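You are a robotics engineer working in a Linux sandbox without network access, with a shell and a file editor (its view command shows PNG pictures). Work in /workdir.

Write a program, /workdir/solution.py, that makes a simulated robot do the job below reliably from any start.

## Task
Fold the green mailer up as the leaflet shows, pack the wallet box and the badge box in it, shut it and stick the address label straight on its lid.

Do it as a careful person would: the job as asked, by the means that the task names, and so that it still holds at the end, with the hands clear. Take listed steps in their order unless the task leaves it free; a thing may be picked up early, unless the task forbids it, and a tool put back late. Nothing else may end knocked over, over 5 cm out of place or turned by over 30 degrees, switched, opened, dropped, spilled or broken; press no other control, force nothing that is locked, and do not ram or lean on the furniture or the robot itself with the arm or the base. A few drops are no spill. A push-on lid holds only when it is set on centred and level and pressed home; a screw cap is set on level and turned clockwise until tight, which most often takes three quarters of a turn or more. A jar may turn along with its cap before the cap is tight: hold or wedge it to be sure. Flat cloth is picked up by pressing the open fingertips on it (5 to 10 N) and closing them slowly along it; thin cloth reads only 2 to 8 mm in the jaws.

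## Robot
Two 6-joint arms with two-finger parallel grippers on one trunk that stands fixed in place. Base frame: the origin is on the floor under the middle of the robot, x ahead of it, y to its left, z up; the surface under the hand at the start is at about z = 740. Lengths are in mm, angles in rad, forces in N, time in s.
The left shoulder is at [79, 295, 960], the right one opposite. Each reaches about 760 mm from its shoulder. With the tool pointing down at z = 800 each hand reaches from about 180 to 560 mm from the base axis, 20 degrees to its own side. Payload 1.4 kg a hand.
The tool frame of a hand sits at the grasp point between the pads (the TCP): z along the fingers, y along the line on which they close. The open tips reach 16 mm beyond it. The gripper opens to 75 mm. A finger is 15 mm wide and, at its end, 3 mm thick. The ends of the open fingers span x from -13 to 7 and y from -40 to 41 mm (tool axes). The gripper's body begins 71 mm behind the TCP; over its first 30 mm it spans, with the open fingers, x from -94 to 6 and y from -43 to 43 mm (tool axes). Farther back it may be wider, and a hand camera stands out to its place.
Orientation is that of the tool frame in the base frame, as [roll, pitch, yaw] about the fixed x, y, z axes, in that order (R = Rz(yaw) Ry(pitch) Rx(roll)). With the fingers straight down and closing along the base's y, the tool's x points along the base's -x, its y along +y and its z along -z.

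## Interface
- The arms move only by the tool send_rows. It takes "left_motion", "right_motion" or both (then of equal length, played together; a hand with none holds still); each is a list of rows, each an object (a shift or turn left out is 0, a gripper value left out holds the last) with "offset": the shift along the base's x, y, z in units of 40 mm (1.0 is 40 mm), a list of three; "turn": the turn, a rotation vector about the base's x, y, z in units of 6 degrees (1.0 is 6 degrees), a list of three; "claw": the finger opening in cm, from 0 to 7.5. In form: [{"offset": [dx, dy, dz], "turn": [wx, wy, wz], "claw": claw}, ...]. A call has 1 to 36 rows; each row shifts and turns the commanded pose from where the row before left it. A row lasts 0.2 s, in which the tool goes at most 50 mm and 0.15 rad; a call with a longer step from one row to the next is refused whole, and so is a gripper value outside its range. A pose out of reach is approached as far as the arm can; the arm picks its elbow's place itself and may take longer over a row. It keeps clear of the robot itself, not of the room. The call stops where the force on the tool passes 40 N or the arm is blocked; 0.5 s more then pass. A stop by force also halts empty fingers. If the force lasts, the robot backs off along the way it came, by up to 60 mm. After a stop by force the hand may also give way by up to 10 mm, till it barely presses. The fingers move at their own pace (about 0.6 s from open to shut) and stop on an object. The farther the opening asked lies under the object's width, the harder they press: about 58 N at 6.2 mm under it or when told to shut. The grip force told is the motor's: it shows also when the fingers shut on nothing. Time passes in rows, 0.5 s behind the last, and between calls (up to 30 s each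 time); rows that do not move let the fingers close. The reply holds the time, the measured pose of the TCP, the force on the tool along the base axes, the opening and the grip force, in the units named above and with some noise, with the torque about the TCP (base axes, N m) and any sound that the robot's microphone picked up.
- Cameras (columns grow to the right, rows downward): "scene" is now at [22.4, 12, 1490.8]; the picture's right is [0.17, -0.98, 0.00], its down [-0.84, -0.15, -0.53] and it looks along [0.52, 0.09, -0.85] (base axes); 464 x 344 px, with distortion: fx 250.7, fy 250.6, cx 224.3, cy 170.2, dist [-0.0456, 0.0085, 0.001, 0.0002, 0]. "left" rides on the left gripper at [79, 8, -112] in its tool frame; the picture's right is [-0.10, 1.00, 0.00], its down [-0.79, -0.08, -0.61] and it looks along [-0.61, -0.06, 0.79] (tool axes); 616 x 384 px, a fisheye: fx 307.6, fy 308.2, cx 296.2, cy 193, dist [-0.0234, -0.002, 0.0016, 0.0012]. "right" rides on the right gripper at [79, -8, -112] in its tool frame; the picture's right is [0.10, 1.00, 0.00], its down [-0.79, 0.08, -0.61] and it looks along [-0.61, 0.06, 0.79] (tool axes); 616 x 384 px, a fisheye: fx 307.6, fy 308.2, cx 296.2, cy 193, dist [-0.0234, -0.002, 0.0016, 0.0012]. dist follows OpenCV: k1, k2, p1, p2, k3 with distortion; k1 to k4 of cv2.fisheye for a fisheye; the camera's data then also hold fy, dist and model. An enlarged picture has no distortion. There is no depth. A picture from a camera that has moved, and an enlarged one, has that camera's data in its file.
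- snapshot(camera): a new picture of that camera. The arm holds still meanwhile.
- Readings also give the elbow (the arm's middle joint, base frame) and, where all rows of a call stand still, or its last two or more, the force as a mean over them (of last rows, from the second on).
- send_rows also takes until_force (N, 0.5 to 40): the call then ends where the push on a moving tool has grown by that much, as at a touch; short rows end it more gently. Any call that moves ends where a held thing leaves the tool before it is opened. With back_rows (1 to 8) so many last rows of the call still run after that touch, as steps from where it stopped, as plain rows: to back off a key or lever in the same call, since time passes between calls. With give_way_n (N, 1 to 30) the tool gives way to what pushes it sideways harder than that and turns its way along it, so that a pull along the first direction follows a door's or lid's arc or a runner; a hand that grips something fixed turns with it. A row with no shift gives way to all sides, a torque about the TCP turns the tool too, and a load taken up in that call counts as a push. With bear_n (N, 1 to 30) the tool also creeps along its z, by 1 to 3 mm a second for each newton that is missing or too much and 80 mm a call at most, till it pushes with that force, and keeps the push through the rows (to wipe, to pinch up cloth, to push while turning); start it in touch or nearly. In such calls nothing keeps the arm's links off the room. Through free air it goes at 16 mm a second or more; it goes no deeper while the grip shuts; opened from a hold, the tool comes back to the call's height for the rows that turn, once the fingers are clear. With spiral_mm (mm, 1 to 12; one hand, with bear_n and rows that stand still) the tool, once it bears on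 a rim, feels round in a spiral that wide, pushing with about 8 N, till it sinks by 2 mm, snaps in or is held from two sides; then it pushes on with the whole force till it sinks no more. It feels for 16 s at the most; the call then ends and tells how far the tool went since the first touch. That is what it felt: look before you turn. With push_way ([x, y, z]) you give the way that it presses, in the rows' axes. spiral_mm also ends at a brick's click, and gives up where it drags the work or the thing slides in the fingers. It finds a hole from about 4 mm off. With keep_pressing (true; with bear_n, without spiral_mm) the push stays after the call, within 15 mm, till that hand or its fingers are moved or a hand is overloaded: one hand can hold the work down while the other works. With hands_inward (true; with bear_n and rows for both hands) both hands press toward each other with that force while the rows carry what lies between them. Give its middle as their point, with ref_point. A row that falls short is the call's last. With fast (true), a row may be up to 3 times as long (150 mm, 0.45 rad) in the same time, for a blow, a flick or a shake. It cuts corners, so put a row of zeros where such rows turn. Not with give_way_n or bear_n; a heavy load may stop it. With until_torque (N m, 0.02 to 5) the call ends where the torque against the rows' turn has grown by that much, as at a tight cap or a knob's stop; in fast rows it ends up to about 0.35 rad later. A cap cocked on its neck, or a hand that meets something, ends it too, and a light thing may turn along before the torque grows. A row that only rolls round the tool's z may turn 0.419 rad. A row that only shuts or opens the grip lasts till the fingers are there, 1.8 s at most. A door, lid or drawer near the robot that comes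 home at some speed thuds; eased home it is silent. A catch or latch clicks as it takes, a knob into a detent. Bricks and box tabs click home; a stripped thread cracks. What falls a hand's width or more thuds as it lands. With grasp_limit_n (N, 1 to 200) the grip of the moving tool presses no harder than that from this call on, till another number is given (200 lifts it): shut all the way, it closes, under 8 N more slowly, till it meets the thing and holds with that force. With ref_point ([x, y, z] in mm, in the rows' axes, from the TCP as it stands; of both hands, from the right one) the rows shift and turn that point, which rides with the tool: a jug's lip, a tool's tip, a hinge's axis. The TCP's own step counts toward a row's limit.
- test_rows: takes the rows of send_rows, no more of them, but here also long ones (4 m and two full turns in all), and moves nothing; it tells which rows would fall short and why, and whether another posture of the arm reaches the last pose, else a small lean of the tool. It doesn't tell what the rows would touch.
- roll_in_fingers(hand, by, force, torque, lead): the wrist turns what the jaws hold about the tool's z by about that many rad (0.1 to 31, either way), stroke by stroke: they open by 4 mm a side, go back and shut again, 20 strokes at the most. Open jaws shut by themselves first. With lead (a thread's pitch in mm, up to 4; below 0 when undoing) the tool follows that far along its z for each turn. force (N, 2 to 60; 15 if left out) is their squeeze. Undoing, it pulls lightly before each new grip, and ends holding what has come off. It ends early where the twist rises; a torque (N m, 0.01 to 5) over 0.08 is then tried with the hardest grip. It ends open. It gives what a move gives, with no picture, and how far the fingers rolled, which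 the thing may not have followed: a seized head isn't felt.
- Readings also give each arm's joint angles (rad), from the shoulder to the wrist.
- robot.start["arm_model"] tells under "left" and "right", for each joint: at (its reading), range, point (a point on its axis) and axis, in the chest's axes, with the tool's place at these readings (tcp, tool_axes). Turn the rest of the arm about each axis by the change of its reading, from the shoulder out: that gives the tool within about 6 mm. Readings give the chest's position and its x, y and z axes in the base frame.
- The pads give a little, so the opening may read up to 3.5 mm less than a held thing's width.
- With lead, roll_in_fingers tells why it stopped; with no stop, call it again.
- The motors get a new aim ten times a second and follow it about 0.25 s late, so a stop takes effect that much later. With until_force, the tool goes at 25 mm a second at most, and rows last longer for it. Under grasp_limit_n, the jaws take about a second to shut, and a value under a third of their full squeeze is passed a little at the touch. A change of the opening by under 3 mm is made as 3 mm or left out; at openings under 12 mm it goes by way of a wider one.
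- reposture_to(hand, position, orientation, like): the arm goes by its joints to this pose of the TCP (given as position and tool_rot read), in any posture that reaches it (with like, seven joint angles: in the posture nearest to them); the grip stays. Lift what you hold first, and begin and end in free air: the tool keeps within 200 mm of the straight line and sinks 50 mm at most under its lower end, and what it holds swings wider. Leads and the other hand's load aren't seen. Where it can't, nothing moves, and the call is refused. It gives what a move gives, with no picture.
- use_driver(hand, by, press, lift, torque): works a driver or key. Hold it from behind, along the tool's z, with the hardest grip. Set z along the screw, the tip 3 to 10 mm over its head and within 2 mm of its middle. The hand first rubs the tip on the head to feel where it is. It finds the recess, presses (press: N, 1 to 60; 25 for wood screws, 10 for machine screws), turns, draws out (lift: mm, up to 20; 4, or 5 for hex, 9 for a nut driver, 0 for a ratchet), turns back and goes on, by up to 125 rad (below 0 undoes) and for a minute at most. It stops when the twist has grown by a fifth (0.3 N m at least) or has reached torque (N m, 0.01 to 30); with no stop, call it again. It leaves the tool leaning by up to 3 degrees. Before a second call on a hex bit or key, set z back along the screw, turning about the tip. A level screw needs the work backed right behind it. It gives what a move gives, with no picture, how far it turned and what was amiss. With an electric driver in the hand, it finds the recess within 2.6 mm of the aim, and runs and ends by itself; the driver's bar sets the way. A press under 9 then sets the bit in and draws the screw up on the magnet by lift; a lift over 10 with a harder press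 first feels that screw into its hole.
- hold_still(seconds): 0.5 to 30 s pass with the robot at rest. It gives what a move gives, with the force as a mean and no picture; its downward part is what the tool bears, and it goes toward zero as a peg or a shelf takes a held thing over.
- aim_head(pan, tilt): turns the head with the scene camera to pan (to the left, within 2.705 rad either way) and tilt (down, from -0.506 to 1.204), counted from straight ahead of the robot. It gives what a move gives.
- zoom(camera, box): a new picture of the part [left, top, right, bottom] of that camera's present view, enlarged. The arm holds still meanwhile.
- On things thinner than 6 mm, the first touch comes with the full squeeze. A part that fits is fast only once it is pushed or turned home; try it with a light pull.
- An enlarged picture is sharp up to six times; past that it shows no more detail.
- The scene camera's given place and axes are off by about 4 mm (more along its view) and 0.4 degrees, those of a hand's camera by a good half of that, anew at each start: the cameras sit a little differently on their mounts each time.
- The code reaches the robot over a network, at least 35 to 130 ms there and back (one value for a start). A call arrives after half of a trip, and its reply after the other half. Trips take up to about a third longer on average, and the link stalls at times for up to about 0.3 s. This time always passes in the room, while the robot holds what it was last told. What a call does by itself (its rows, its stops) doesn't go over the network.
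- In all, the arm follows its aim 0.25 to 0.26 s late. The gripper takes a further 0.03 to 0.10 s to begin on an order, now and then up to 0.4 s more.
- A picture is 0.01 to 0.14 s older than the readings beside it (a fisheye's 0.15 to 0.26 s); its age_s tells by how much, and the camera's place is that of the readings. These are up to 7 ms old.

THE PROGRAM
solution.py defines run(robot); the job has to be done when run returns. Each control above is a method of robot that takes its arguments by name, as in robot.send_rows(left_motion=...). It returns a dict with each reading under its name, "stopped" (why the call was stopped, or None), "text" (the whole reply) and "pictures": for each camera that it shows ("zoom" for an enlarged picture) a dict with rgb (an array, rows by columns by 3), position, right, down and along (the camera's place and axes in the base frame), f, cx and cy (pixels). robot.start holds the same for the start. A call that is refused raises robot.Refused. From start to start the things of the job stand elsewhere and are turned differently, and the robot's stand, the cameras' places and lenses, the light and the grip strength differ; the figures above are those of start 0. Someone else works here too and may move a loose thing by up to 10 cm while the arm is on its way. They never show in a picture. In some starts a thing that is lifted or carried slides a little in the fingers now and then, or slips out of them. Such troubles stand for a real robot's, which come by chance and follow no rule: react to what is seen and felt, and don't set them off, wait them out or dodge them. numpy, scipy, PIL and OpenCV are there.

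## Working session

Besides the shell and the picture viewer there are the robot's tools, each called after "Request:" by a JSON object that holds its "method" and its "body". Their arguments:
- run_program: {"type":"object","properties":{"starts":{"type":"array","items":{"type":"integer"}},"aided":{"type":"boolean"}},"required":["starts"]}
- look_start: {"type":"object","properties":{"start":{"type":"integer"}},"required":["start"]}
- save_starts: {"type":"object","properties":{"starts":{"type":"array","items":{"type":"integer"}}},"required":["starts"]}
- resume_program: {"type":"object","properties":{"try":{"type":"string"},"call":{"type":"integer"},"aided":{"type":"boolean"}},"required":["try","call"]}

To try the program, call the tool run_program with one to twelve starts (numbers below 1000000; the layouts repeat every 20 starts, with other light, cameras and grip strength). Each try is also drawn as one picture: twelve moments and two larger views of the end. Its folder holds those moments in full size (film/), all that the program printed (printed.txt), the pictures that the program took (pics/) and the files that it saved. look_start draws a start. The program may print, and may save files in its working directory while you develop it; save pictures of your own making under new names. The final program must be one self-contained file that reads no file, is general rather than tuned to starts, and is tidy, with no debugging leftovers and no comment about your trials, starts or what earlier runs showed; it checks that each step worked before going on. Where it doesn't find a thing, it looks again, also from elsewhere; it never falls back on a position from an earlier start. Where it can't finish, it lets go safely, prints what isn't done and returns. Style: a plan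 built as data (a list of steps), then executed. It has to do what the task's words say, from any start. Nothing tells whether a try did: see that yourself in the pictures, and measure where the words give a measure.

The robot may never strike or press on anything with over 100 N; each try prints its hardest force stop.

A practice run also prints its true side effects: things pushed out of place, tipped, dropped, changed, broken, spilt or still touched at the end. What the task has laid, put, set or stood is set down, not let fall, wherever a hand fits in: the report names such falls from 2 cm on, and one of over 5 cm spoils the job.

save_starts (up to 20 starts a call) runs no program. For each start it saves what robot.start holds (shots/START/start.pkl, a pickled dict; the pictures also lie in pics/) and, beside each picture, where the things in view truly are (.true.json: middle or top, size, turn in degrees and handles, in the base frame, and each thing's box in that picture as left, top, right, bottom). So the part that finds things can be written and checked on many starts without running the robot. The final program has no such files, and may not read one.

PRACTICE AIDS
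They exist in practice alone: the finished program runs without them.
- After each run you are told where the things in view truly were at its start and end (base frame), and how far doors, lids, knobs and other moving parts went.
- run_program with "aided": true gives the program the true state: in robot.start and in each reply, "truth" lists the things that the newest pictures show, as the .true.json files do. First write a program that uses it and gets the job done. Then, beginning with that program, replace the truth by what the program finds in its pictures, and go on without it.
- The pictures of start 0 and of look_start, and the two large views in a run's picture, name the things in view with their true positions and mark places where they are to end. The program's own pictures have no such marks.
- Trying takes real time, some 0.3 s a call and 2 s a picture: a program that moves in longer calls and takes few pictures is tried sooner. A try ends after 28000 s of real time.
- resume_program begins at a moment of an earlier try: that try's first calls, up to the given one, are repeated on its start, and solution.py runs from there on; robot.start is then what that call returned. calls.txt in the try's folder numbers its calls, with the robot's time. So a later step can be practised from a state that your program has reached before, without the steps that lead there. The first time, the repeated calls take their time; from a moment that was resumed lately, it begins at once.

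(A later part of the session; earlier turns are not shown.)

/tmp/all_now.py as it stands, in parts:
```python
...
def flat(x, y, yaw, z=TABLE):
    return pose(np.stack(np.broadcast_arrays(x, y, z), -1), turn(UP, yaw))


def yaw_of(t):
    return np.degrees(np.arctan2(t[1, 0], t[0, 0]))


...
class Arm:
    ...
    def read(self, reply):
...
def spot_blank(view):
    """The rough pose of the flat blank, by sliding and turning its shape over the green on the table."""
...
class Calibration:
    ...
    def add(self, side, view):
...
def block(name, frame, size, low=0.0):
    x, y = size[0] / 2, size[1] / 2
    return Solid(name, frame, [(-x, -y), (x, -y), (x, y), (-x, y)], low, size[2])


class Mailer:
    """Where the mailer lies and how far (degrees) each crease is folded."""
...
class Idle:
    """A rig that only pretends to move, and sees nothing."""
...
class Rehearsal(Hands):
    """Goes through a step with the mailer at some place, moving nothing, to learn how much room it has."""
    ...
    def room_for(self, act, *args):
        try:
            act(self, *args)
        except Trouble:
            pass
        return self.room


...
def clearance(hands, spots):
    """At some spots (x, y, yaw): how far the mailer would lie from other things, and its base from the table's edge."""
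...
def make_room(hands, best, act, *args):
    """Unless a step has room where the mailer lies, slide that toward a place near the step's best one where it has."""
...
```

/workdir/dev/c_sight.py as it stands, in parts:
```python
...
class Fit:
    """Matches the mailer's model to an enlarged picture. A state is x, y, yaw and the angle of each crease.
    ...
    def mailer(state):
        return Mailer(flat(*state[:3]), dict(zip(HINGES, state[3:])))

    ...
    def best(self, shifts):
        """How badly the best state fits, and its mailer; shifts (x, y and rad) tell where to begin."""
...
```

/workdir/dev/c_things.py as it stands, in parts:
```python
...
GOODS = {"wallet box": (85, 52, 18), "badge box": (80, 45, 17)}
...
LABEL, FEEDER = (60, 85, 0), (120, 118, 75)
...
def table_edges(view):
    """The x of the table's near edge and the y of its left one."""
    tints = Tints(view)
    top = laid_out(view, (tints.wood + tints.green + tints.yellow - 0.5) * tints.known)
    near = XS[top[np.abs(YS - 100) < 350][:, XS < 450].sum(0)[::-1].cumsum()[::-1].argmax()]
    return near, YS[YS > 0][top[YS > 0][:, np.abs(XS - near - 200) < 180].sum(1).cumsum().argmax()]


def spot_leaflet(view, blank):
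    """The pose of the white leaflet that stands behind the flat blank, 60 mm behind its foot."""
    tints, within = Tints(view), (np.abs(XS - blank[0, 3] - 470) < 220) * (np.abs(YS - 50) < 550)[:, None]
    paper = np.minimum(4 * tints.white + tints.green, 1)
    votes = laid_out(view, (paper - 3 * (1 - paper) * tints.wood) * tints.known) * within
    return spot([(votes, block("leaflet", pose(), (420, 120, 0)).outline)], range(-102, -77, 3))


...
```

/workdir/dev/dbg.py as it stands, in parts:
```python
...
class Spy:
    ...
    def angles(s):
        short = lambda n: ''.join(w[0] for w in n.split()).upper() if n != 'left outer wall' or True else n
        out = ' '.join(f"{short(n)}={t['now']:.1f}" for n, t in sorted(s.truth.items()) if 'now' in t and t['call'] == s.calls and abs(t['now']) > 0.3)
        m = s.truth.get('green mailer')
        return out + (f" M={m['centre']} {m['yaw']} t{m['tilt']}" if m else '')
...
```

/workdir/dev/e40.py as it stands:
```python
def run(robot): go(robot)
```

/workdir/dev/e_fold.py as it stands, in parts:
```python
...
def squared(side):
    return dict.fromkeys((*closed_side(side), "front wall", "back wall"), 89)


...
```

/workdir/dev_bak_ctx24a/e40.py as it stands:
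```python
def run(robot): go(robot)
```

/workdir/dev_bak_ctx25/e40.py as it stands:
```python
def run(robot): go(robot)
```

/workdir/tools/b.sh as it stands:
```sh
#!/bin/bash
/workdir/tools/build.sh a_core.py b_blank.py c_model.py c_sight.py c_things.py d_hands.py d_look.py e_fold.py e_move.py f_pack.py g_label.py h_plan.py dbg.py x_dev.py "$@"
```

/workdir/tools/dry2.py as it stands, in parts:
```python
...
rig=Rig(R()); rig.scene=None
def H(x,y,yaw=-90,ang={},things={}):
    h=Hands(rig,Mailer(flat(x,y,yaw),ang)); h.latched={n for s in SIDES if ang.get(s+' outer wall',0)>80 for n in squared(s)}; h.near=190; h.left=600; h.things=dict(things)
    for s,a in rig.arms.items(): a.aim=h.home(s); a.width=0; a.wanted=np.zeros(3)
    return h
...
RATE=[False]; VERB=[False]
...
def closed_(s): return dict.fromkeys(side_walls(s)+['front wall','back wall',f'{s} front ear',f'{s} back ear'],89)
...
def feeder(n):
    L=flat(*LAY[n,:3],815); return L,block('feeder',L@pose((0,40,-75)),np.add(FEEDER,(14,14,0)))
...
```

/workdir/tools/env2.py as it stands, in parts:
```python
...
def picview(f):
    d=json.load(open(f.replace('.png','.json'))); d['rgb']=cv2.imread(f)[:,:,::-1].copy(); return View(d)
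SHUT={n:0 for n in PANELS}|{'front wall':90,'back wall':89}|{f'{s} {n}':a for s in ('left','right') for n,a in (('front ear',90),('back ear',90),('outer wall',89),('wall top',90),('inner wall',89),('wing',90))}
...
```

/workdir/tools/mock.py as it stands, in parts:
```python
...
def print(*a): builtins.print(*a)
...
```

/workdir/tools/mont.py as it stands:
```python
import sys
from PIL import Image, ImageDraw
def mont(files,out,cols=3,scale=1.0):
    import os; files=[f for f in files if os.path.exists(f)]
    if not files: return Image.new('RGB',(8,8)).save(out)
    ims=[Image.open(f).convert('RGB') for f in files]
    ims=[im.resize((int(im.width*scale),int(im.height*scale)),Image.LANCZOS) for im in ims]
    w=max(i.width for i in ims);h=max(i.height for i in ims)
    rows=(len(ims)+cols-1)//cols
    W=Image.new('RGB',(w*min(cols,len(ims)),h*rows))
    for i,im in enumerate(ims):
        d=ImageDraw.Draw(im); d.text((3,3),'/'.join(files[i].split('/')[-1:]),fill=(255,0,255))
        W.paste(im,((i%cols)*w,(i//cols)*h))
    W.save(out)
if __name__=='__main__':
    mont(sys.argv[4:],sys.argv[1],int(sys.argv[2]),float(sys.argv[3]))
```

View /tmp/m1.png

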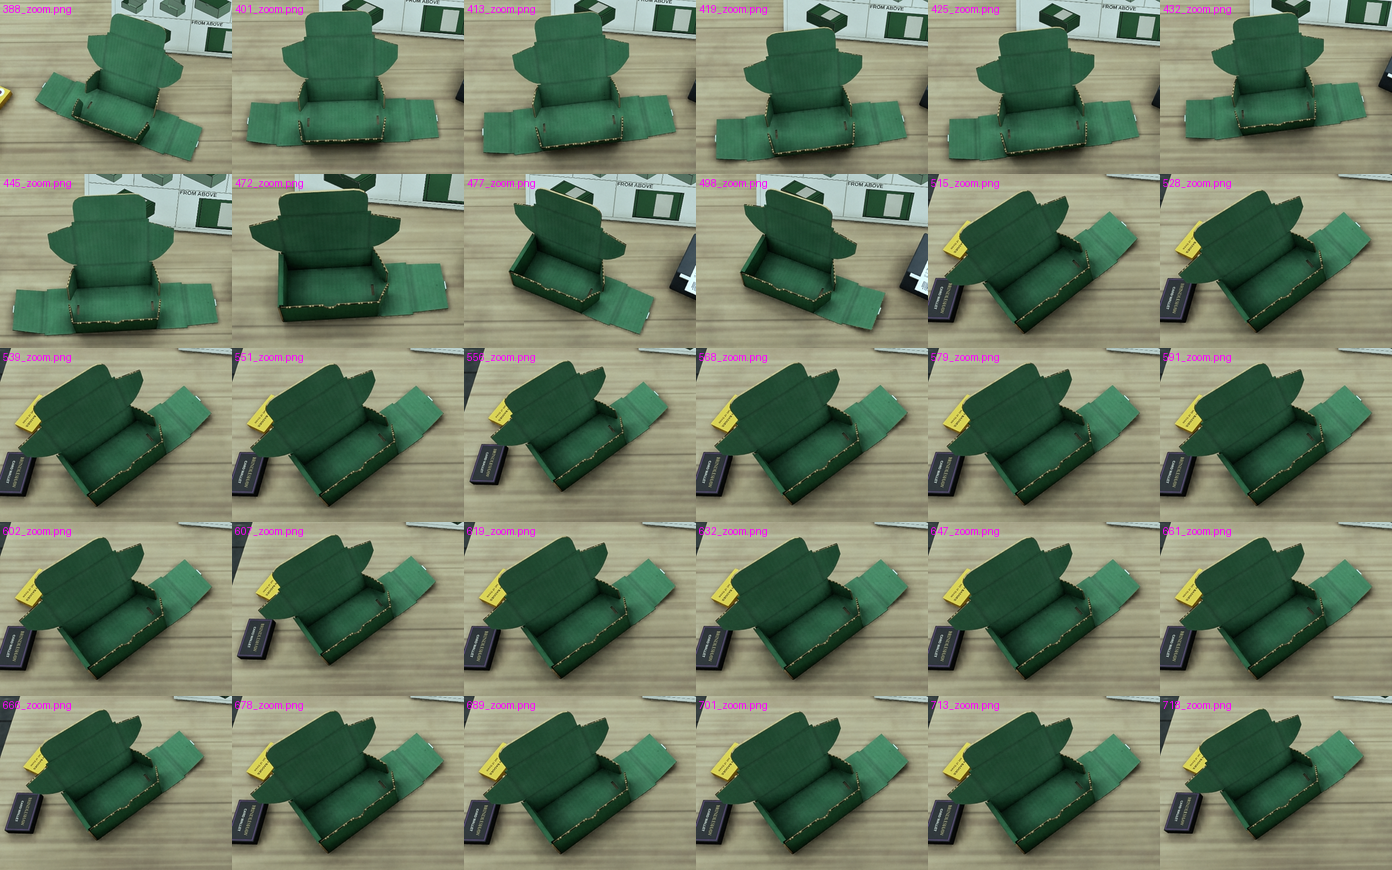

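```bash
cd /workdir; cat tools/dry2.py | head -40; sed -n 1,94p dev/d_hands.py; cat > /tmp/t2.py <<'E'
exec(open('/workdir/tools/env2.py').read())
P='/workdir/runs/124_start919/pics/'
for f,pl in (('472',(430,0,-90)),('498',(420,0,-110)),('515',(359,215,-51)),('719',(359,215,-51))):
    v=picview(P+f+'_zoom.png')
    m=Mailer(flat(*pl),SHUT|{'left wing':0,'right wing':0,'right outer wall':0,'right wall top':0,'right inner wall':0,'right front ear':60,'right back ear':60})
    lat=set(squared('left'))
    F=Fit(v,m,('right front ear','right back ear','right inner wall'),lat)
    mis,mm=F.best(tuple(product((-60, 0, 60), (-60, 0, 60), (-0.3, 0, 0.3))))
    print(f,round(mis,4),mm.place[:2,3].round(),round(yaw_of(mm.place)),{k:round(float(mm.angles[k])) for k in mm.angles if k not in lat})
E
python3 /tmp/t2.py
```

```text
# rehearsals without a robot: python3 tools/dry2.py 'code'
exec(open('/workdir/tools/env.py').read())
st=pickle.load(open(f'/workdir/shots/14/start.pkl','rb'))
class R:
    start=st; calls=0
rig=Rig(R()); rig.scene=None
def H(x,y,yaw=-90,ang={},things={}):
    h=Hands(rig,Mailer(flat(x,y,yaw),ang)); h.latched={n for s in SIDES if ang.get(s+' outer wall',0)>80 for n in squared(s)}; h.near=190; h.left=600; h.things=dict(things)
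    for s,a in rig.arms.items(): a.aim=h.home(s); a.width=0; a.wanted=np.zeros(3)
    return h
def why(side,tool,width,solids,touched=(),other=None):
    a=rig.arms[side]; q,room=a.solve(tool); p=balls(a,tool,width); out=[(room/0.2,'J%d'%(np.minimum(q-a.limits[:,0],a.limits[:,1]-q).argmin()+1))]
    for so in [TOP,*ROBOT,*solids]:
        c=WANTED>1.5; c[:FINGERS]&=so.name not in touched; c[-2:]&=so.name!='robot'
        g=np.where(c,(so.distance(p)-RADII-8*(so.name=='robot'))/(24 if so.name=='robot' else WANTED+1e-9),9); out.append((g.min(),f'{so.name}#{g.argmin()-FINGERS}'))
    if other is not None: out.append((((cdist(other[:,:3],p[COARSE])-other[:,3:]-SHY[COARSE]).min()-8)/16,'other'))
    z=tool[:3,2]
    return f'lean{np.degrees(np.arccos(-z[2])):.0f} az{np.degrees(np.arctan2(-z[0],z[1])):.0f} '+' '.join(f'{n}:{v:.2f}' for v,n in sorted(out)[:2])
RATE=[False]; VERB=[False]
_rate=Hands.rate
def rate(h,side,paths,widths,shapes=None,touched=(),other=None):
    sc=_rate(h,side,paths,widths,shapes,touched,other)
    if RATE[0]:
        b=sc.argmax(); print('  rate',side,b,round(sc[b],2))
        for i,w in enumerate(np.broadcast_to(widths,paths.shape[1])): print('    ',why(side,paths[b,i],w,h.solids(shapes and shapes[i]),touched,other))
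    return sc
Hands.rate=rate
_nd=Hands.need
def nd(h,s,w):
    if VERB[0]: print('   need',w,round(float(s),2))
    _nd(h,s,w)
Hands.need=nd
import builtins; print=builtins.print
STEPS={s.what:s for g in make_plan() for s in g}
EARS=[f"{s} {e} ear" for s in SIDES for e in ('front','back')]
def closed_(s): return dict.fromkeys(side_walls(s)+['front wall','back wall',f'{s} front ear',f'{s} back ear'],89)
AFTER={'crease the front wall':{'front wall':23},'crease the left wing':{'left wing':21},'stand the back wall up':{'back wall':77,'left wing':10},
 'stand the front wall up':{'front wall':82,'left front ear':10},**{f'fold the {e} in':{e:77} for e in EARS},
 **{f'crease the {s} inner wall':{f'{s} inner wall':16} for s in SIDES},**{f'close the {s} side':closed_(s) for s in SIDES},
 'fold the flap':{'flap':70},'fold the left wing':{'left wing':87},'fold the right wing':{'right wing':87},'bend the lid down':{'lid':52},'tuck the flap in':{'lid':73,'flap':100},'press the lid home':{'lid':90,'flap':89}}


# ---------------------------------------------------------------- the hands at work

ROTATIONS = all_rotations()
OTHER = {"left": "right", "right": "left"}
# The least ease with which a hand is sent anywhere.
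ENOUGH = 0.05


class Stage(NamedTuple):
    """A moment of a push: where the fingertips are, the way they push, and the mailer's shape then."""
    tip: np.ndarray
    way: np.ndarray
    mailer: Mailer
    touched: tuple = ()
    fit: object = None


class Hands:
    """Finds poses and ways for the hands that keep clear of what is on the table."""

    def __init__(self, rig, mailer=None):
        self.rig, self.arms, self.mailer, self.things = rig, rig.arms, mailer, {}
        self.floor, self.room, self.latched = CARD, AMPLE, set()
        self.near = self.left = self.label = self.pinch = self.stuck = None

    def need(self, room, what):
        self.room = min(self.room, room)
        if room < ENOUGH:
            raise Trouble(f"there is no room to {what}")

    def solids(self, mailer=None):
        mailer, things = mailer or self.mailer, list(self.things.values())
        if mailer is None:
            return things
        packed = block("base", mailer.place @ pose((0, 12, 0)), (85, 52, self.floor))
        return mailer.solids() + [packed] * (self.floor > CARD) + things

    def filled(self, side):
        arm = self.arms[side]
        return filling(arm, arm.aim, arm.width)

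    def home(self, side):
        return hand((265, 455 * self.arms[side].sign, 960))

    def travel(self, side, goal, claw=0.0):
        """Through free air to a pose, by way of poses above the start and the goal if need be."""
        arm = self.arms[side]
        stops = [arm.aim, goal, self.home(side)]
        for end in (arm.aim, goal):
            stops += [raised(end, h) for h in (40, 90, 160)] + [end @ pose((0, 0, -d)) for d in (40, 90)]
            stops += [pose(d) @ end for d in ((0, 80 * arm.sign, 30), (-60, 0, 50), (0, 130 * arm.sign, 120))]
        stops += [hand((x, y * arm.sign, z), (lean, -lean * arm.sign, -1), (-1, arm.sign, 0))
                  for x, y, z, lean in ((300, 220, 920, 0.2), (330, 120, 1000, 0.6), (430, 280, 920, 0.5))]
        q, room = arm.solve(np.array(stops))
        q = q[(room > 0.08) | (np.arange(len(q)) < 2)]
        solids, other = self.solids(), self.filled(OTHER[side])

        def toll(first, second, count):
            tools = arm.forward(np.linspace(q[first], q[second], count, axis=1))[0]
            scores = np.minimum(*[ease(arm, tools, width, solids, other=other) for width in (claw, arm.width)])
            if side == "right" and self.pinch:
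                label = carry(tools, inv(self.pinch.grip)[:3, 3])
                scores = np.min([scores] + [(solid.distance(label) - 45) / 15 for solid in (TOP, *ROBOT, *solids)], 0)
            scores = scores.clip(-2)
            lengths = np.linalg.norm(np.diff(carry(tools, TIP), axis=1), axis=-1).sum(1)
            lengths += 60 * np.abs(q[first] - q[second]).max(1)
            narrows = (scores[:, [0, -1]].min(1) - scores.min(1)) * (scores.min(1) < 1.3)
            return 40 + lengths * (1 + 30 * np.exp(-4 * scores).mean(1)) + 1500 * narrows

        costs, checked = np.zeros((len(q), len(q))), set()
        costs[np.triu_indices(len(q), 1)] = toll(*np.triu_indices(len(q), 1), 7)
        while True:
            before, route = dijkstra(costs, directed=False, indices=1, return_predecessors=True)[1], [0]
            while route[-1] != 1:
                route.append(before[route[-1]])
            fresh = {tuple(sorted(leg)) for leg in zip(route, route[1:])} - checked
            if not fresh:
                break
            checked |= fresh
            first, second = np.array(list(fresh)).T
            costs[first, second] = toll(first, second, 50)
        marks = []
        for a, b in zip(q[route], q[route[1:]]):
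            count = int(np.abs(b - a).max() / 0.085) + 2
            marks += [Mark(tool) for tool in arm.forward(np.linspace(a, b, count)[1:])[0]]
            marks.append(marks[-1])
        marks[len(marks) // 3] = marks[len(marks) // 3]._replace(claw=claw)
        arm.load = np.zeros(6)
        self.rig.move({side: marks}, step=45)
        arm.learn_friction()

    def draw_back(self, *sides):
472 0.0065 [409.  36.] -86 {'base': 0, 'lid': -1, 'flap': 0, 'left wing': -4, 'right front ear': 62, 'right back ear': 63, 'right outer wall': -1, 'right wall top': 0, 'right inner wall': 3, 'right wing': -3}
498 0.013 [440.  30.] -113 {'base': 0, 'lid': -2, 'flap': -24, 'left wing': -3, 'right front ear': 62, 'right back ear': 63, 'right outer wall': -2, 'right wall top': 0, 'right inner wall': 14, 'right wing': 0}
515 0.0039 [350. 218.] -48 {'base': 0, 'lid': -1, 'flap': 2, 'left wing': -3, 'right front ear': 62, 'right back ear': 64, 'right outer wall': -1, 'right wall top': -2, 'right inner wall': 19, 'right wing': -2}Traceback (most recent call last):
  File "/tmp/t2.py", line 4, in <module>
    v=picview(P+f+'_zoom.png')
  File "<string>", line 7, in picview
FileNotFoundError: [Errno 2] No such file or directory: '/workdir/runs/124_start919/pics/719_zoom.json'
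```

```bash
cd /workdir; cat tools/env.py | head -20; sed -n 40,80p tools/dry2.py; tools/b.sh e40.py; cat > /tmp/c1.py <<'E'
VERB[0]=True
base=closed_('left')|{'left wing':-3,'right inner wall':16}
for ears in ((62,63),(70,70),(55,55)):
  for pl in ((410,10,-90),(409,36,-86),(440,30,-113),(350,218,-48),(359,215,-51)):
    h=H(*pl,base|{'right front ear':ears[0],'right back ear':ears[1]})
    print(ears,pl,Rehearsal(h,h.mailer.place).room_for(close_side,'right'))
E
python3 tools/dry2.py "$(cat /tmp/c1.py)"
```

```text
import os,sys,pickle,json,time
_cwd=os.getcwd(); os.chdir('/tmp')
exec(open('/workdir/solution.py').read())
os.chdir(_cwd)
def loadview(f):
    v=View.__new__(View); v.__dict__.update(pickle.load(open(f,'rb'))); return v
def picview(f):
    d=json.load(open(f.replace('.png','.json'))); d['rgb']=cv2.imread(f)[:,:,::-1].copy(); return View(d)
import builtins; print=builtins.print
 'fold the flap':{'flap':70},'fold the left wing':{'left wing':87},'fold the right wing':{'right wing':87},'bend the lid down':{'lid':52},'tuck the flap in':{'lid':73,'flap':100},'press the lid home':{'lid':90,'flap':89}}
def state(what):
    ang={}; floor=CARD
    for w in STEPS:
        if w==what: break
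        ang|=AFTER.get(w,{}); floor+=18*w.startswith('pack')
    return ang,(WALL if ang.get('lid',0)>80 else floor)
def room(what,x,y,yaw,things={},extra={},label=None):
    ang,fl=state(what); h=H(x,y,yaw,ang|extra,things); h.floor=fl; h.label=label
    return Rehearsal(h,h.mailer.place).room_for(*STEPS[what].act)
def chart(what,xs=(300,335,370,405,440),ys=(-30,15,60),yaws=(-105,-90,-75),**k):
    t=time.time(); print(what)
    for y in ys: print(f' y{y:4d} ',' | '.join(' '.join(f'{max(-9,min(9,int(10*room(what,x,y,yaw,**k)))):2d}' for x in xs) for yaw in yaws))
    print(f'   {(time.time()-t)/len(xs)/len(ys)/len(yaws):.1f}s each')
LAY=[l.split() for l in """433 -249 -88 420 78 -69 583 266 429 450
452 -255 -61 314 115 -77 412 325 558 371
243 -499 -51 255 -146 -81 357 123 496 209
512 -269 -122 290 157 -114 346 336 511 352
368 -330 -119 284 62 -70 232 290 345 283
329 -351 -79 334 62 -57 323 293 627 306
499 -291 -106 367 -3 -54 578 182 296 269
529 -138 -94 311 195 -82 584 301 470 484
551 -137 -67 450 162 -56 477 414 601 297
446 -307 -52 286 32 -118 440 195 556 253
536 -343 -79 395 98 -80 462 361 577 192
551 -385 -122 314 54 -83 418 272 516 305
628 -310 -73 448 3 -117 444 290 615 301
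316 -344 -80 303 -37 -111 372 220 234 401
511 -311 -75 406 57 -88 450 349 563 351
389 -404 -69 342 -30 -109 243 250 469 300
406 -373 -111 437 49 -114 462 264 647 156
489 -280 -124 338 -30 -52 487 214 380 363
407 -346 -126 297 59 -92 376 331 503 321
399 -271 -119 259 60 -118 283 255 442 365""".split('\n')]
LAY=np.array(LAY,float)
def feeder(n):
    L=flat(*LAY[n,:3],815); return L,block('feeder',L@pose((0,40,-75)),np.add(FEEDER,(14,14,0)))
exec(sys.argv[1])
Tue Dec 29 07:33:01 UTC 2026
   need close the right side 0.61
   need push the right ears in 0.58
(62, 63) (410, 10, -90) 0.5827515258426219
   need close the right side 0.65
   need push the right ears in 0.67
(62, 63) (409, 36, -86) 0.6532706195025716
   need close the right side -0.32
(62, 63) (440, 30, -113) -0.3234192215238093
   need close the right side 0.36
   need push the right ears in -1.5
(62, 63) (350, 218, -48) -1.5000000000000002
   need close the right side 0.35
   need push the right ears in -0.73
(62, 63) (359, 215, -51) -0.7298543529027668
   need close the right side 0.61
   need push the right ears in 0.58
(70, 70) (410, 10, -90) 0.5827515258426219
   need close the right side 0.65
   need push the right ears in 0.67
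(70, 70) (409, 36, -86) 0.6532706195025716
   need close the right side -0.32
(70, 70) (440, 30, -113) -0.3234192215238093
   need close the right side 0.36
   need push the right ears in -1.5
(70, 70) (350, 218, -48) -1.5000000000000002
   need close the right side 0.35
   need push the right ears in -0.69
(70, 70) (359, 215, -51) -0.6852552547772228
   need close the right side 0.61
   need push the right ears in 0.58
(55, 55) (410, 10, -90) 0.5827515258426219
   need close the right side 0.65
   need push the right ears in 0.67
(55, 55) (409, 36, -86) 0.6532706195025716
   need close the right side -0.32
(55, 55) (440, 30, -113) -0.3234192215238093
   need close the right side 0.36
   need push the right ears in -1.5
(55, 55) (350, 218, -48) -1.5000000000000002
   need close the right side 0.35
   need push the right ears in -0.76
(55, 55) (359, 215, -51) -0.763116893288065
```

```bash
cd /workdir; ls runs/124_start919/pics | head -8; sed -n '/^def spot_leaflet/,/^def /p' dev/c_things.py; cat > /tmp/c1.py <<'E'
P='/workdir/runs/124_start919/pics/'
import glob
v=picview(sorted(glob.glob(P+'*scene.png'))[1]); place=spot_blank(v); near,left=table_edges(v); leaf=spot_leaflet(v,place)[0]
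print(place[:3,3],near,left,leaf[:3,3],yaw_of(leaf))
L,F=feeder(19)
things={'feeder':F,'label':block('label',L,np.add(LABEL,(10,10,4)),low=-6),'leaflet':block('leaflet',leaf,(430,120,290)),
'wallet box':block('wallet box',flat(324,403,178),GOODS['wallet box']),'badge box':block('badge box',flat(456,393,154),GOODS['badge box'])}
base=closed_('left')|{'left wing':-3,'right inner wall':16,'right front ear':62,'right back ear':63}
def drag(h,goal):
    if not isinstance(h,Rehearsal): print('  DRAG to',goal[:2,3].round(),round(yaw_of(goal)))
    _drag(h,goal)
E
cat > /tmp/c2.py <<'E'
_drag=drag
exec(open('/tmp/c1.py').read())
for ex,pl in (({},(440,30,-113)),({'flap':-24},(440,30,-113)),({},(359,215,-51)),({},(410,10,-90))):
    h=H(*pl,base|ex,things); h.near=near; h.left=left; h.rig=Idle(rig); h.arms=h.rig.arms
    print(ex,pl,Rehearsal(h,h.mailer.place).room_for(close_side,'right'),clearance(h,np.array(pl,float)))
    t=time.time(); make_room(h,(410,10,-90),close_side,'right'); print(time.time()-t)
E
timeout 300 python3 tools/dry2.py "$(cat /tmp/c2.py)"
```

```text
000_left.json
000_left.png
000_right.json
000_right.png
000_scene.json
000_scene.png
004_scene.json
004_scene.png
def spot_leaflet(view, blank):
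    """The pose of the white leaflet that stands behind the flat blank, 60 mm behind its foot."""
    tints, within = Tints(view), (np.abs(XS - blank[0, 3] - 470) < 220) * (np.abs(YS - 50) < 550)[:, None]
    paper = np.minimum(4 * tints.white + tints.green, 1)
    votes = laid_out(view, (paper - 3 * (1 - paper) * tints.wood) * tints.known) * within
    return spot([(votes, block("leaflet", pose(), (420, 120, 0)).outline)], range(-102, -77, 3))


def spot_label(view, within):
[264.  66. 740.] 188.0 506.0 [664. -94. 740.] -93.0
{} (440, 30, -113) -0.3234192215238093 18.063561784074203Traceback (most recent call last):
  File "/workdir/tools/dry2.py", line 77, in <module>
    exec(sys.argv[1])
    ~~~~^^^^^^^^^^^^^
  File "<string>", line 6, in <module>
  File "<string>", line 2098, in make_room
  File "<string>", line 2098, in <genexpr>
  File "<string>", line 1322, in room_for
  File "<string>", line 11, in drag
  File "<string>", line 2854, in drag
  File "<string>", line 2854, in drag
  File "<string>", line 2854, in drag
  [Previous line repeated 991 more times]
RecursionError: maximum recursion depth exceeded
```

```bash
cd /workdir; sed -i 's/_drag/_drag0/g' /tmp/c1.py /tmp/c2.py; timeout 300 python3 tools/dry2.py "$(cat /tmp/c2.py)"
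```

```text
[264.  66. 740.] 188.0 506.0 [664. -94. 740.] -93.0
{} (440, 30, -113) -0.3234192215238093 18.063561784074203
  DRAG to [350. 150.] -70
28.07722020149231
{'flap': -24} (440, 30, -113) -0.3234192215238093 18.063561784074203
  DRAG to [350. 150.] -70
27.267747163772583
{} (359, 215, -51) -0.7298543529027668 61.74255685707578
  DRAG to [350. 150.] -70
26.97823190689087
{} (410, 10, -90) -1.5000000000000002 12.95075985789299
  DRAG to [350. 150.] -70
27.25225853919983
```

```bash
cd /workdir; P=runs/124_start929/pics; ls $P/*zoom.png | wc -l; python3 tools/mont.py /tmp/m1.png 4 0.75 $(ls $P/*zoom.png | tail -16); tail -150 runs/124_start929/calls.txt | awk '{printf "%s:%s:%s ",$1,$2,substr($4,1,2)}'
```

```text
37
344:1197.8:ho 345:1199.4:se 346:1203.5:se 347:1203.5:zo 348:1239.1:se 349:1242.1:se 350:1248.0:se 351:1250.9:se 352:1254.7:se 353:1255.5:se 354:1256.3:se 355:1257.0:se 356:1257.8:se 357:1259.4:se 358:1261.0:se 359:1266.4:se 360:1272.3:se 361:1272.3:zo 362:1307.7:se 363:1310.7:se 364:1314.1:se 365:1317.1:se 366:1320.1:se 367:1320.9:se 368:1321.7:se 369:1322.4:se 370:1323.2:se 371:1324.8:se 372:1326.4:se 373:1331.4:se 374:1335.7:se 375:1335.7:zo 376:1351.8:se 377:1354.8:se 378:1360.1:se 379:1367.9:se 380:1374.9:se 381:1376.5:se 382:1384.4:se 383:1387.0:se 384:1387.8:se 385:1388.5:se 386:1392.5:se 387:1397.1:se 388:1406.7:ho 389:1415.1:se 390:1422.8:se 391:1426.0:se 392:1435.6:ho 393:1444.0:se 394:1451.8:se 395:1455.0:se 396:1464.5:ho 397:1473.0:se 398:1480.7:se 399:1484.0:se 400:1486.2:se 401:1491.4:se 402:1493.4:se 403:1499.7:se 404:1499.8:zo 405:1521.8:se 406:1524.8:se 407:1529.8:se 408:1536.2:se 409:1537.8:se 410:1545.8:se 411:1547.2:se 412:1551.0:se 413:1555.6:se 414:1565.2:ho 415:1567.6:se 416:1575.5:se 417:1583.3:se 418:1588.2:se 419:1597.8:ho 420:1599.3:se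 421:1607.2:se 422:1615.0:se 423:1621.2:se 424:1630.8:ho 425:1639.1:se 426:1646.9:se 427:1650.0:se 428:1652.2:se 429:1657.4:se 430:1659.4:se 431:1665.5:se 432:1666.2:re 433:1667.0:re 434:1667.1:zo 435:1689.5:se 436:1692.4:se 437:1697.3:se 438:1703.7:se 439:1705.3:se 440:1713.3:se 441:1714.8:se 442:1715.6:se 443:1716.4:se 444:1720.2:se 445:1725.3:se 446:1734.8:ho 447:1743.2:se 448:1750.9:se 449:1754.6:se 450:1764.2:ho 451:1772.5:se 452:1780.3:se 453:1783.5:se 454:1793.1:ho 455:1801.4:se 456:1809.2:se 457:1812.3:se 458:1814.5:se 459:1819.7:se 460:1821.7:se 461:1828.0:se 462:1828.1:zo 463:1849.6:se 464:1852.6:se 465:1857.6:se 466:1864.0:se 467:1865.6:se 468:1873.5:se 469:1874.3:se 470:1875.2:se 471:1879.0:se 472:1883.6:se 473:1893.2:ho 474:1895.0:se 475:1903.4:se 476:1911.2:se 477:1916.9:se 478:1926.5:ho 479:1928.6:se 480:1937.0:se 481:1944.8:se 482:1949.8:se 483:1959.3:ho 484:1967.6:se 485:1975.5:se 486:1981.2:se 487:1983.4:se 488:1988.7:se 489:1990.6:se 490:1996.9:se 491:1997.7:re 492:1998.4:re 493:1998.5:zo 
```

View /tmp/m1.png

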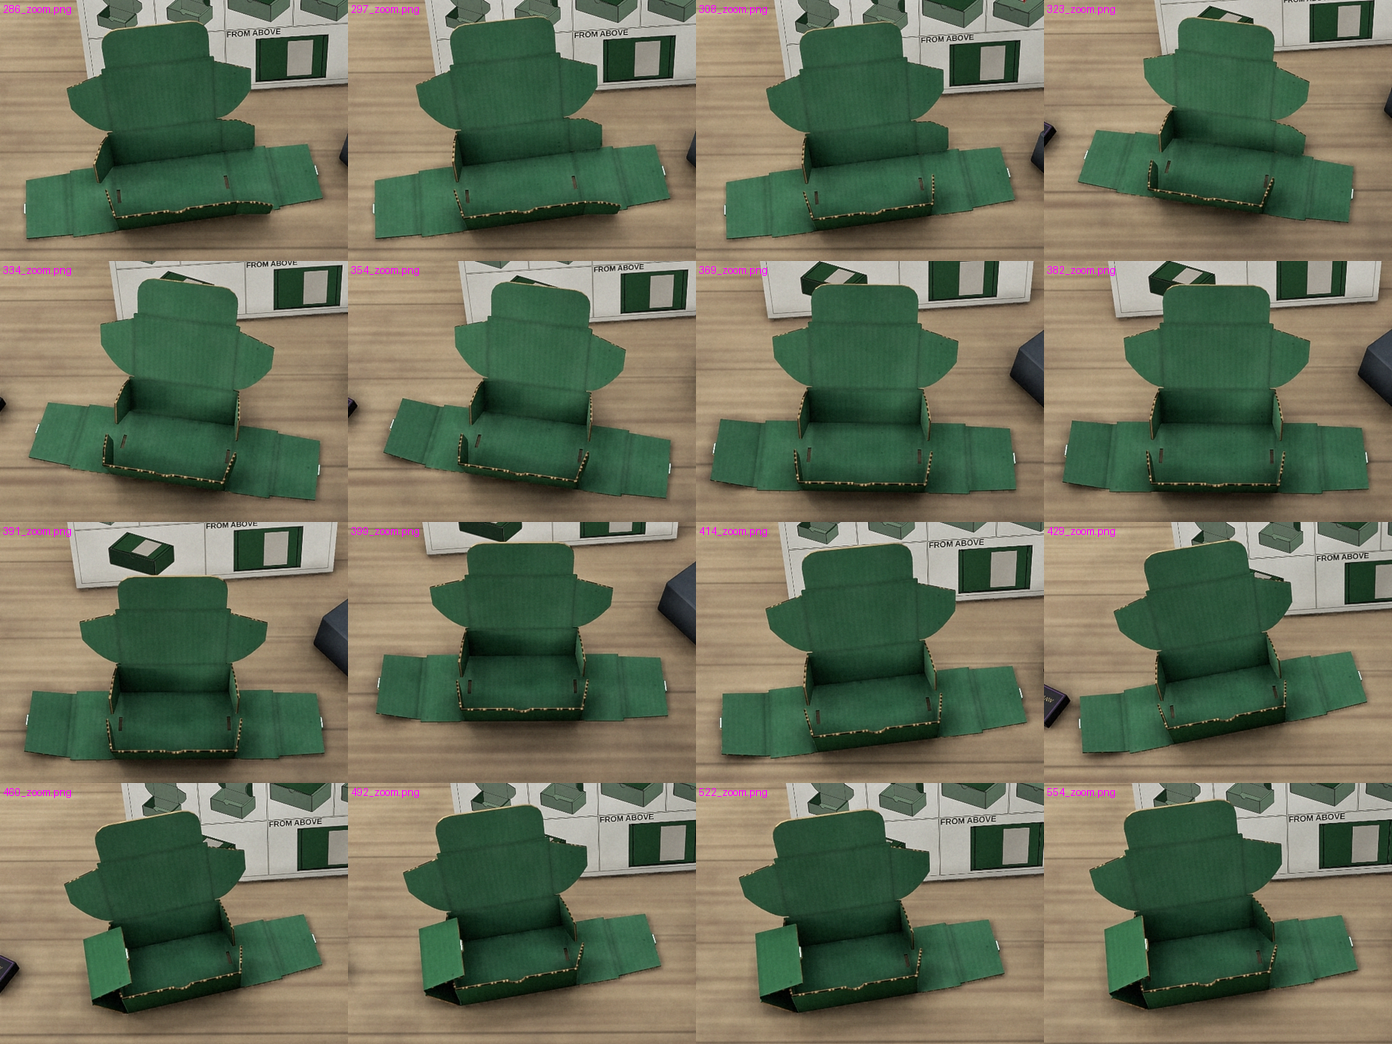

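```bash
cd /workdir; cat > /tmp/c2.py <<'E'
_drag0=drag
exec(open('/tmp/c1.py').read())
RATE[0]=False
_te=tuck_ears
def tuck_ears(h,s):
    RATE[0]=True
    try: _te(h,s)
    finally: RATE[0]=False
VERB[0]=True
for pl in ((410,10,-90),(410,50,-90),(380,90,-80),(365,210,-50),(350,150,-70)):
    h=H(*pl,base,things); h.near=near; h.left=left
    print(pl,Rehearsal(h,h.mailer.place).room_for(close_side,'right'),clearance(h,np.array(pl,float)))
E
timeout 300 python3 tools/dry2.py "$(cat /tmp/c2.py)"; cat tools/cs.py; ls runs/124_start929 runs/124_start929/film
```

```text
[264.  66. 740.] 188.0 506.0 [664. -94. 740.] -93.0
   need close the right side -1.5
(410, 10, -90) -1.5000000000000002 12.95075985789299
   need close the right side -0.35
(410, 50, -90) -0.34941881874239855 34.221189081668854
   need close the right side -0.52
(380, 90, -80) -0.518978214750615 71.54874331312146
   need close the right side -0.06
(365, 210, -50) -0.05950520833333333 66.82032464040458
   need close the right side 0.37
  rate right 7 0.72
     lean35 az12 J6:1.42 right wing#-29:2.25
     lean35 az12 right inner wall#-5:1.01 J6:1.38
     lean35 az12 right inner wall#6:0.87 J6:1.09
     lean35 az12 J6:0.89 right inner wall#6:1.18
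     lean35 az12 J6:0.72 front wall#-6:0.76
     lean35 az12 right inner wall#6:0.88 J6:1.16
     lean35 az12 J6:1.24 right wing#-24:1.81
   need push the right ears in 0.72
(350, 150, -70) 0.37029403537648214 85.2181581334952
# close-side stats: python3 tools/cs.py 099 100
import sys,re,glob
for r in sys.argv[1:]:
  for f in sorted(glob.glob(f'/workdir/runs/{r}_start*/log.txt')):
    st={}; cur=None; rows=[]; seen=set()
    for l in open(f):
        if not l.startswith('SEEN'):
            for k,v in re.findall(r'\b([A-Z]+)=(-?\d+)',l): st[k]=int(v)
        if l.startswith('=='):
            m=re.search(r'close the (\w+)',l); cur=None
            if m and m[1] not in seen: seen.add(m[1]); S=m[1][0].upper(); cur=dict(s=S,go=[],click=None,pre=st.get(S+'IW'),n=l.split()[1]); rows.append(cur)
        if cur is None: continue
        if 'click' in l and cur['click'] is None: cur['click']=len(cur['go'])
        m=re.match(r'(\d+) go (\w) (\S+) m(\S+) f(\S+) w(\d+)',l)
        if m: cur['go'].append(f"{m[3]:>11} m{m[4]:<7} w{m[6]} O{st.get(S+'OW')} T{st.get(S+'WT')} I{st.get(S+'IW')}")
    for c in rows: print(f.split('_start')[1][:3],c['s'],c['n'],'I0=%s'%c['pre'],'|',' | '.join(c['go'][:2]),'| click',c['click'])
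runs/124_start929:
calls.txt
film
film.png
pics
printed.txt
solution.py

runs/124_start929/film:
00_0s.png
01_51s.png
02_83s.png
03_153s.png
04_250s.png
05_397s.png
06_592s.png
07_751s.png
08_935s.png
09_1308s.png
10_1631s.png
11_1999s.png
```

```bash
cd /workdir; python3 tools/cs.py 111 112 113 120 2>&1 | grep -i left | cut -c1-220 | head -80
```

```text
(no output)
```

```bash
cd /workdir; python3 tools/cs.py 112 113 120 2>&1 | grep " L " | cut -c1-200; sed -n '/^class Straddle/,/^def lift_edge/p' dev/e_fold.py
```

```text
602 L 350 I0=15 |  -75,-10,58 m7,0,-1  w55 O91 T45 I32 |  -78,-13,28 m5,3,5   w40 O88 T96 I32 | click 3
603 L 342 I0=9 |   -71,-6,54 m3,-4,2  w56 O92 T58 I23 |  -75,-12,38 m2,2,-5  w40 O90 T70 I22 | click 3
604 L 359 I0=19 |  -72,-10,54 m4,0,2   w56 O91 T50 I37 |  -77,-12,29 m4,2,3   w40 O90 T98 I30 | click 3
605 L 332 I0=14 |  -71,-11,53 m4,1,4   w56 O89 T61 I29 |  -75,-13,28 m2,3,5   w43 O88 T97 I34 | click 2
606 L 300 I0=6 |  -71,-10,53 m3,0,3   w55 O90 T66 I20 |  -75,-12,30 m2,2,3   w40 O90 T99 I25 | click 3
607 L 301 I0=14 |    -73,1,54 m6,-1,2  w56 O94 T50 I29 |   -75,-3,30 m2,3,3   w40 O89 T98 I30 | click 3
608 L 304 I0=13 |   -73,-9,54 m5,-1,2  w56 O93 T50 I27 |  -75,-13,28 m2,3,5   w40 O89 T93 I35 | click 3
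610 L 267 I0=12 |  -69,-13,52 m2,3,4   w56 O89 T59 I31 |  -75,-14,31 m2,4,1   w40 O89 T98 I33 | click 2
611 L 284 I0=14 |   -73,-9,52 m6,-1,4  w56 O94 T52 I31 |  -75,-13,26 m3,3,7   w43 O89 T98 I29 | click 3
612 L 350 I0=23 |  -68,-16,52 m0,6,4   w56 O86 T17 I82 |  -75,-14,29 m2,4,4   w40 O84 T18 I113 | click None
615 L 325 I0=18 |  -74,-12,54 m6,2,2   w56 O92 T47 I34 |  -77,-13,25 m4,3,8   w43 O88 T96 I33 | click 3
700 L 342 I0=14 |    -72,0,51 m4,0,5   w55 O91 T53 I33 |   -75,-2,29 m2,2,4   w40 O89 T88 I39 | click 3
701 L 293 I0=10 |   -72,-2,53 m4,2,3   w56 O95 T60 I22 |   -75,-6,31 m2,6,2   w40 O89 T95 I36 | click 3
702 L 361 I0=10 |  -75,-12,52 m8,2,4   w56 O91 T57 I25 |  -78,-15,25 m5,5,7   w41 O89 T97 I29 | click 3
703 L 340 I0=8 |    -69,3,54 m1,-3,2  w56 O94 T58 I24 |   -73,-1,33 m0,1,0   w41 O89 T75 I52 | click None
704 L 457 I0=7 |    -72,0,53 m4,0,3   w56 O94 T57 I20 |   -75,-5,25 m2,5,7   w41 O89 T98 I28 | click 3
705 L 349 I0=15 |   -70,-9,55 m2,-1,1  w56 O92 T52 I32 |  -73,-14,31 m0,4,2   w42 O90 T87 I40 | click 2
709 L 390 I0=12 |  -67,-16,52 m0,6,4   w56 O88 T62 I28 |  -78,-16,25 m5,6,8   w41 O89 T97 I31 | click 2
710 L 283 I0=13 |   -68,-9,52 m1,-1,4  w56 O92 T56 I29 |  -75,-14,28 m2,4,4   w41 O89 T98 I29 | click 2
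711 L 327 I0=16 |  -68,-12,51 m1,2,5   w56 O88 T59 I36 |  -75,-14,27 m2,4,6   w43 O90 T96 I30 | click 2
712 L 288 I0=15 |  -68,-12,50 m1,2,6   w56 O88 T60 I35 |  -74,-14,30 m1,4,3   w41 O89 T93 I35 | click 3
715 L 299 I0=9 |   -71,-9,54 m4,-1,2  w56 O92 T58 I24 |   -76,-9,39 m3,-1,-6 w42 O90 T69 I22 | click None
719 L 350 I0=12 |  -72,-10,55 m4,0,1   w55 O94 T53 I26 |  -77,-13,30 m4,3,3   w40 O89 T98 I27 | click 3
800 L 314 I0=11 |    -72,0,54 m4,0,2   w56 O95 T54 I26 |   -75,-1,31 m3,1,2   w40 O89 T98 I27 | click 2
802 L 361 I0=11 |  -70,-10,52 m3,0,4   w56 O90 T60 I26 |  -76,-12,25 m4,2,8   w41 O89 T88 I38 | click 2
805 L 371 I0=13 |  -69,-13,53 m2,3,3   w56 O86 T62 I32 |  -72,-13,30 m-1,3,3  w40 O88 T97 I32 | click 2
806 L 330 I0=11 |  -73,-11,53 m5,1,3   w56 O92 T54 I29 |  -76,-15,28 m4,5,5   w40 O89 T93 I34 | click 3
808 L 308 I0=12 |  -69,-12,54 m1,2,2   w56 O86 T59 I31 |  -76,-12,29 m3,2,3   w40 O89 T97 I33 | click 2
813 L 400 I0=11 |  -70,-12,53 m2,2,3   w56 O91 T56 I27 |  -77,-15,26 m4,5,7   w41 O90 T97 I29 | click 2
815 L 276 I0=14 |   -72,-9,52 m5,-1,4  w56 O91 T56 I29 |  -78,-11,25 m5,1,7   w42 O89 T95 I35 | click 3
816 L 284 I0=16 |  -71,-11,52 m4,1,4   w56 O91 T52 I35 |  -74,-11,27 m1,1,6   w40 O88 T98 I31 | click 2
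817 L 333 I0=10 |  -71,-13,51 m3,3,5   w55 O87 T66 I26 |  -77,-13,38 m5,3,-5  w43 O90 T70 I21 | click None
818 L 327 I0=14 |  -74,-10,55 m6,0,1   w56 O92 T48 I31 |  -76,-14,29 m3,4,4   w40 O89 T93 I35 | click 3
819 L 352 I0=12 |    -74,3,55 m6,-3,1  w55 O94 T48 I28 |    -77,0,29 m5,0,4   w41 O89 T87 I40 | click 3
class Straddle:
    """The jaws set across a crease. Places are given outward from the crease and above the table."""

    def __init__(self, mailer, panel, station, lean, face):
        _, _, at, out = PANELS[panel]
        along = np.cross(out, UP)
        self.rot = mailer.place[:3, :3] @ turn(out, lean) @ pointing(face=face * along)
        self.foot, self.out = carry(mailer.place, at * (1, 1, 0) + station * np.abs(along)), mailer.way(out)
        self.inner, self.reach = -np.sign(self.rot[:, 1] @ self.out), reach_of(panel)

    def tool(self, outward, height, roll, width):
        """The pose with the inner fingertip at a place and the hand rolled inward by so many degrees."""
        rot = turn(np.cross(self.out, UP), roll) @ self.rot
        place = self.foot + outward * self.out + (height + 5.5 * abs(rot[2, 0])) * UP
        return holding(rot, TIP + (0, self.inner * width / 2, 0), place)


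def straddles(hands, side, panel, stations, path, shapes=None, touched=(*PANELS, "table"), other=None):
    """The ways to set the jaws across a crease, each with its ease, the best first."""
    ways = [Straddle(hands.mailer, panel, station, lean, face)
            for station in stations for lean in range(-50, 51, 10) for face in (1, -1)]
    tools, widths = np.array([[mark.tool for mark in path(way)] for way in ways]), [m.claw for m in path(ways[0])]
    scores = hands.rate(side, tools, widths, shapes, touched, other)
    merit = np.minimum(scores, 1.1) + [-0.6 * way.rot[2, 2] for way in ways]
    return [(merit[i], scores[i], ways[i]) for i in np.argsort(-merit)]


BEHIND = 7


def crease_path(way, roll):
    return [Mark(way.tool(-BEHIND, CARD + up, r, 70), 70)
            for up, r in ((30, 6), (0, -2), (0, roll / 2), (0, roll), (30, roll))]


def crease(hands, side, way, roll, spare):
    """Press behind the crease with one fingertip, feel for the panel's edge with the other and roll it up.

    Short strokes come first. They lift the edge off the table, and bring the fingertip so near the crease that the
    jaws span the panel and just so much to spare."""
    rig, arm, behind = hands.rig, hands.arms[side], BEHIND
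    wide, tight = min(way.reach + 18, 75), way.reach - 12

    def set_at(tilt, width, claw=None, rows=1, force=20):
        tool = way.tool(-behind, CARD, tilt, width)
        return Mark(tool, claw, -min(force, strongest(arm, tool)) * UP - 0.1 * force * way.out, rows)

    def set_down():
        rig.move({side: [way.tool(-behind, CARD + 8, 6, wide)]}, step=12)
        rig.settle(side, 2.5, 2)
        rig.move({side: [set_at(6, wide, rows=2, force=3), set_at(6, wide, rows=4)]}, step=8)

    def catches(tilt):
        rig.move({side: [set_at(tilt + 2, wide, wide, 3), set_at(tilt, wide, rows=2),
                         set_at(tilt, way.reach + 5, tight, 9)]}, slips=1, grasp_limit_n=5)
        return arm.width > tight + 3

    def roll_up(tilt, angle, seconds):
        rig.move({side: [set_at(r, arm.width) for r in np.linspace(tilt, angle, 5)]}, step=7, slips=1, grasp_limit_n=6)
        kept = arm.width > tight + 5
        rig.wait(seconds if kept else 0.5)
        release = [Mark(arm.aim, 75, 0.6 * arm.wanted), set_at(angle, 75, rows=2, force=0)]
        back = [Mark(way.tool(-behind, CARD + 8, r, wide), wide) for r in np.linspace(angle, 6, 4)]
        rig.move({side: release + back}, step=15, slips=1)
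        return kept

    hands.travel(side, way.tool(-behind, CARD + 28, 6, wide), wide)
    tilt, nearest = 3.5, np.inf
    for stroke in range(4):
        set_down()
        tilt = next((tilt for tilt in np.arange(tilt, -6, -1.5) if catches(tilt)), None)
        if tilt is None or not catches(tilt - 2):
            raise Trouble("the fingertip doesn't find the edge of the card")
        astray = arm.width - way.reach - spare
        nearest = min(nearest, astray)
        full = stroke == 3 or (stroke > 0 and nearest < 2)
        if roll_up(tilt - 2, *((roll, 9) if full else (20, 2))) and full:
            return
        behind -= np.clip(0.9 * astray, -5, 5)
        tilt -= full


def lift_edge(hands, panel, stations, roll, spare=4):
```

```bash
cd /workdir; python3 tools/mont.py /tmp/m1.png 2 1.0 runs/124_start929/film/10_1631s.png runs/124_start929/film/11_1999s.png runs/124_start929/pics/429_zoom.png runs/124_start929/pics/460_zoom.png
```

```text
(no output)
```

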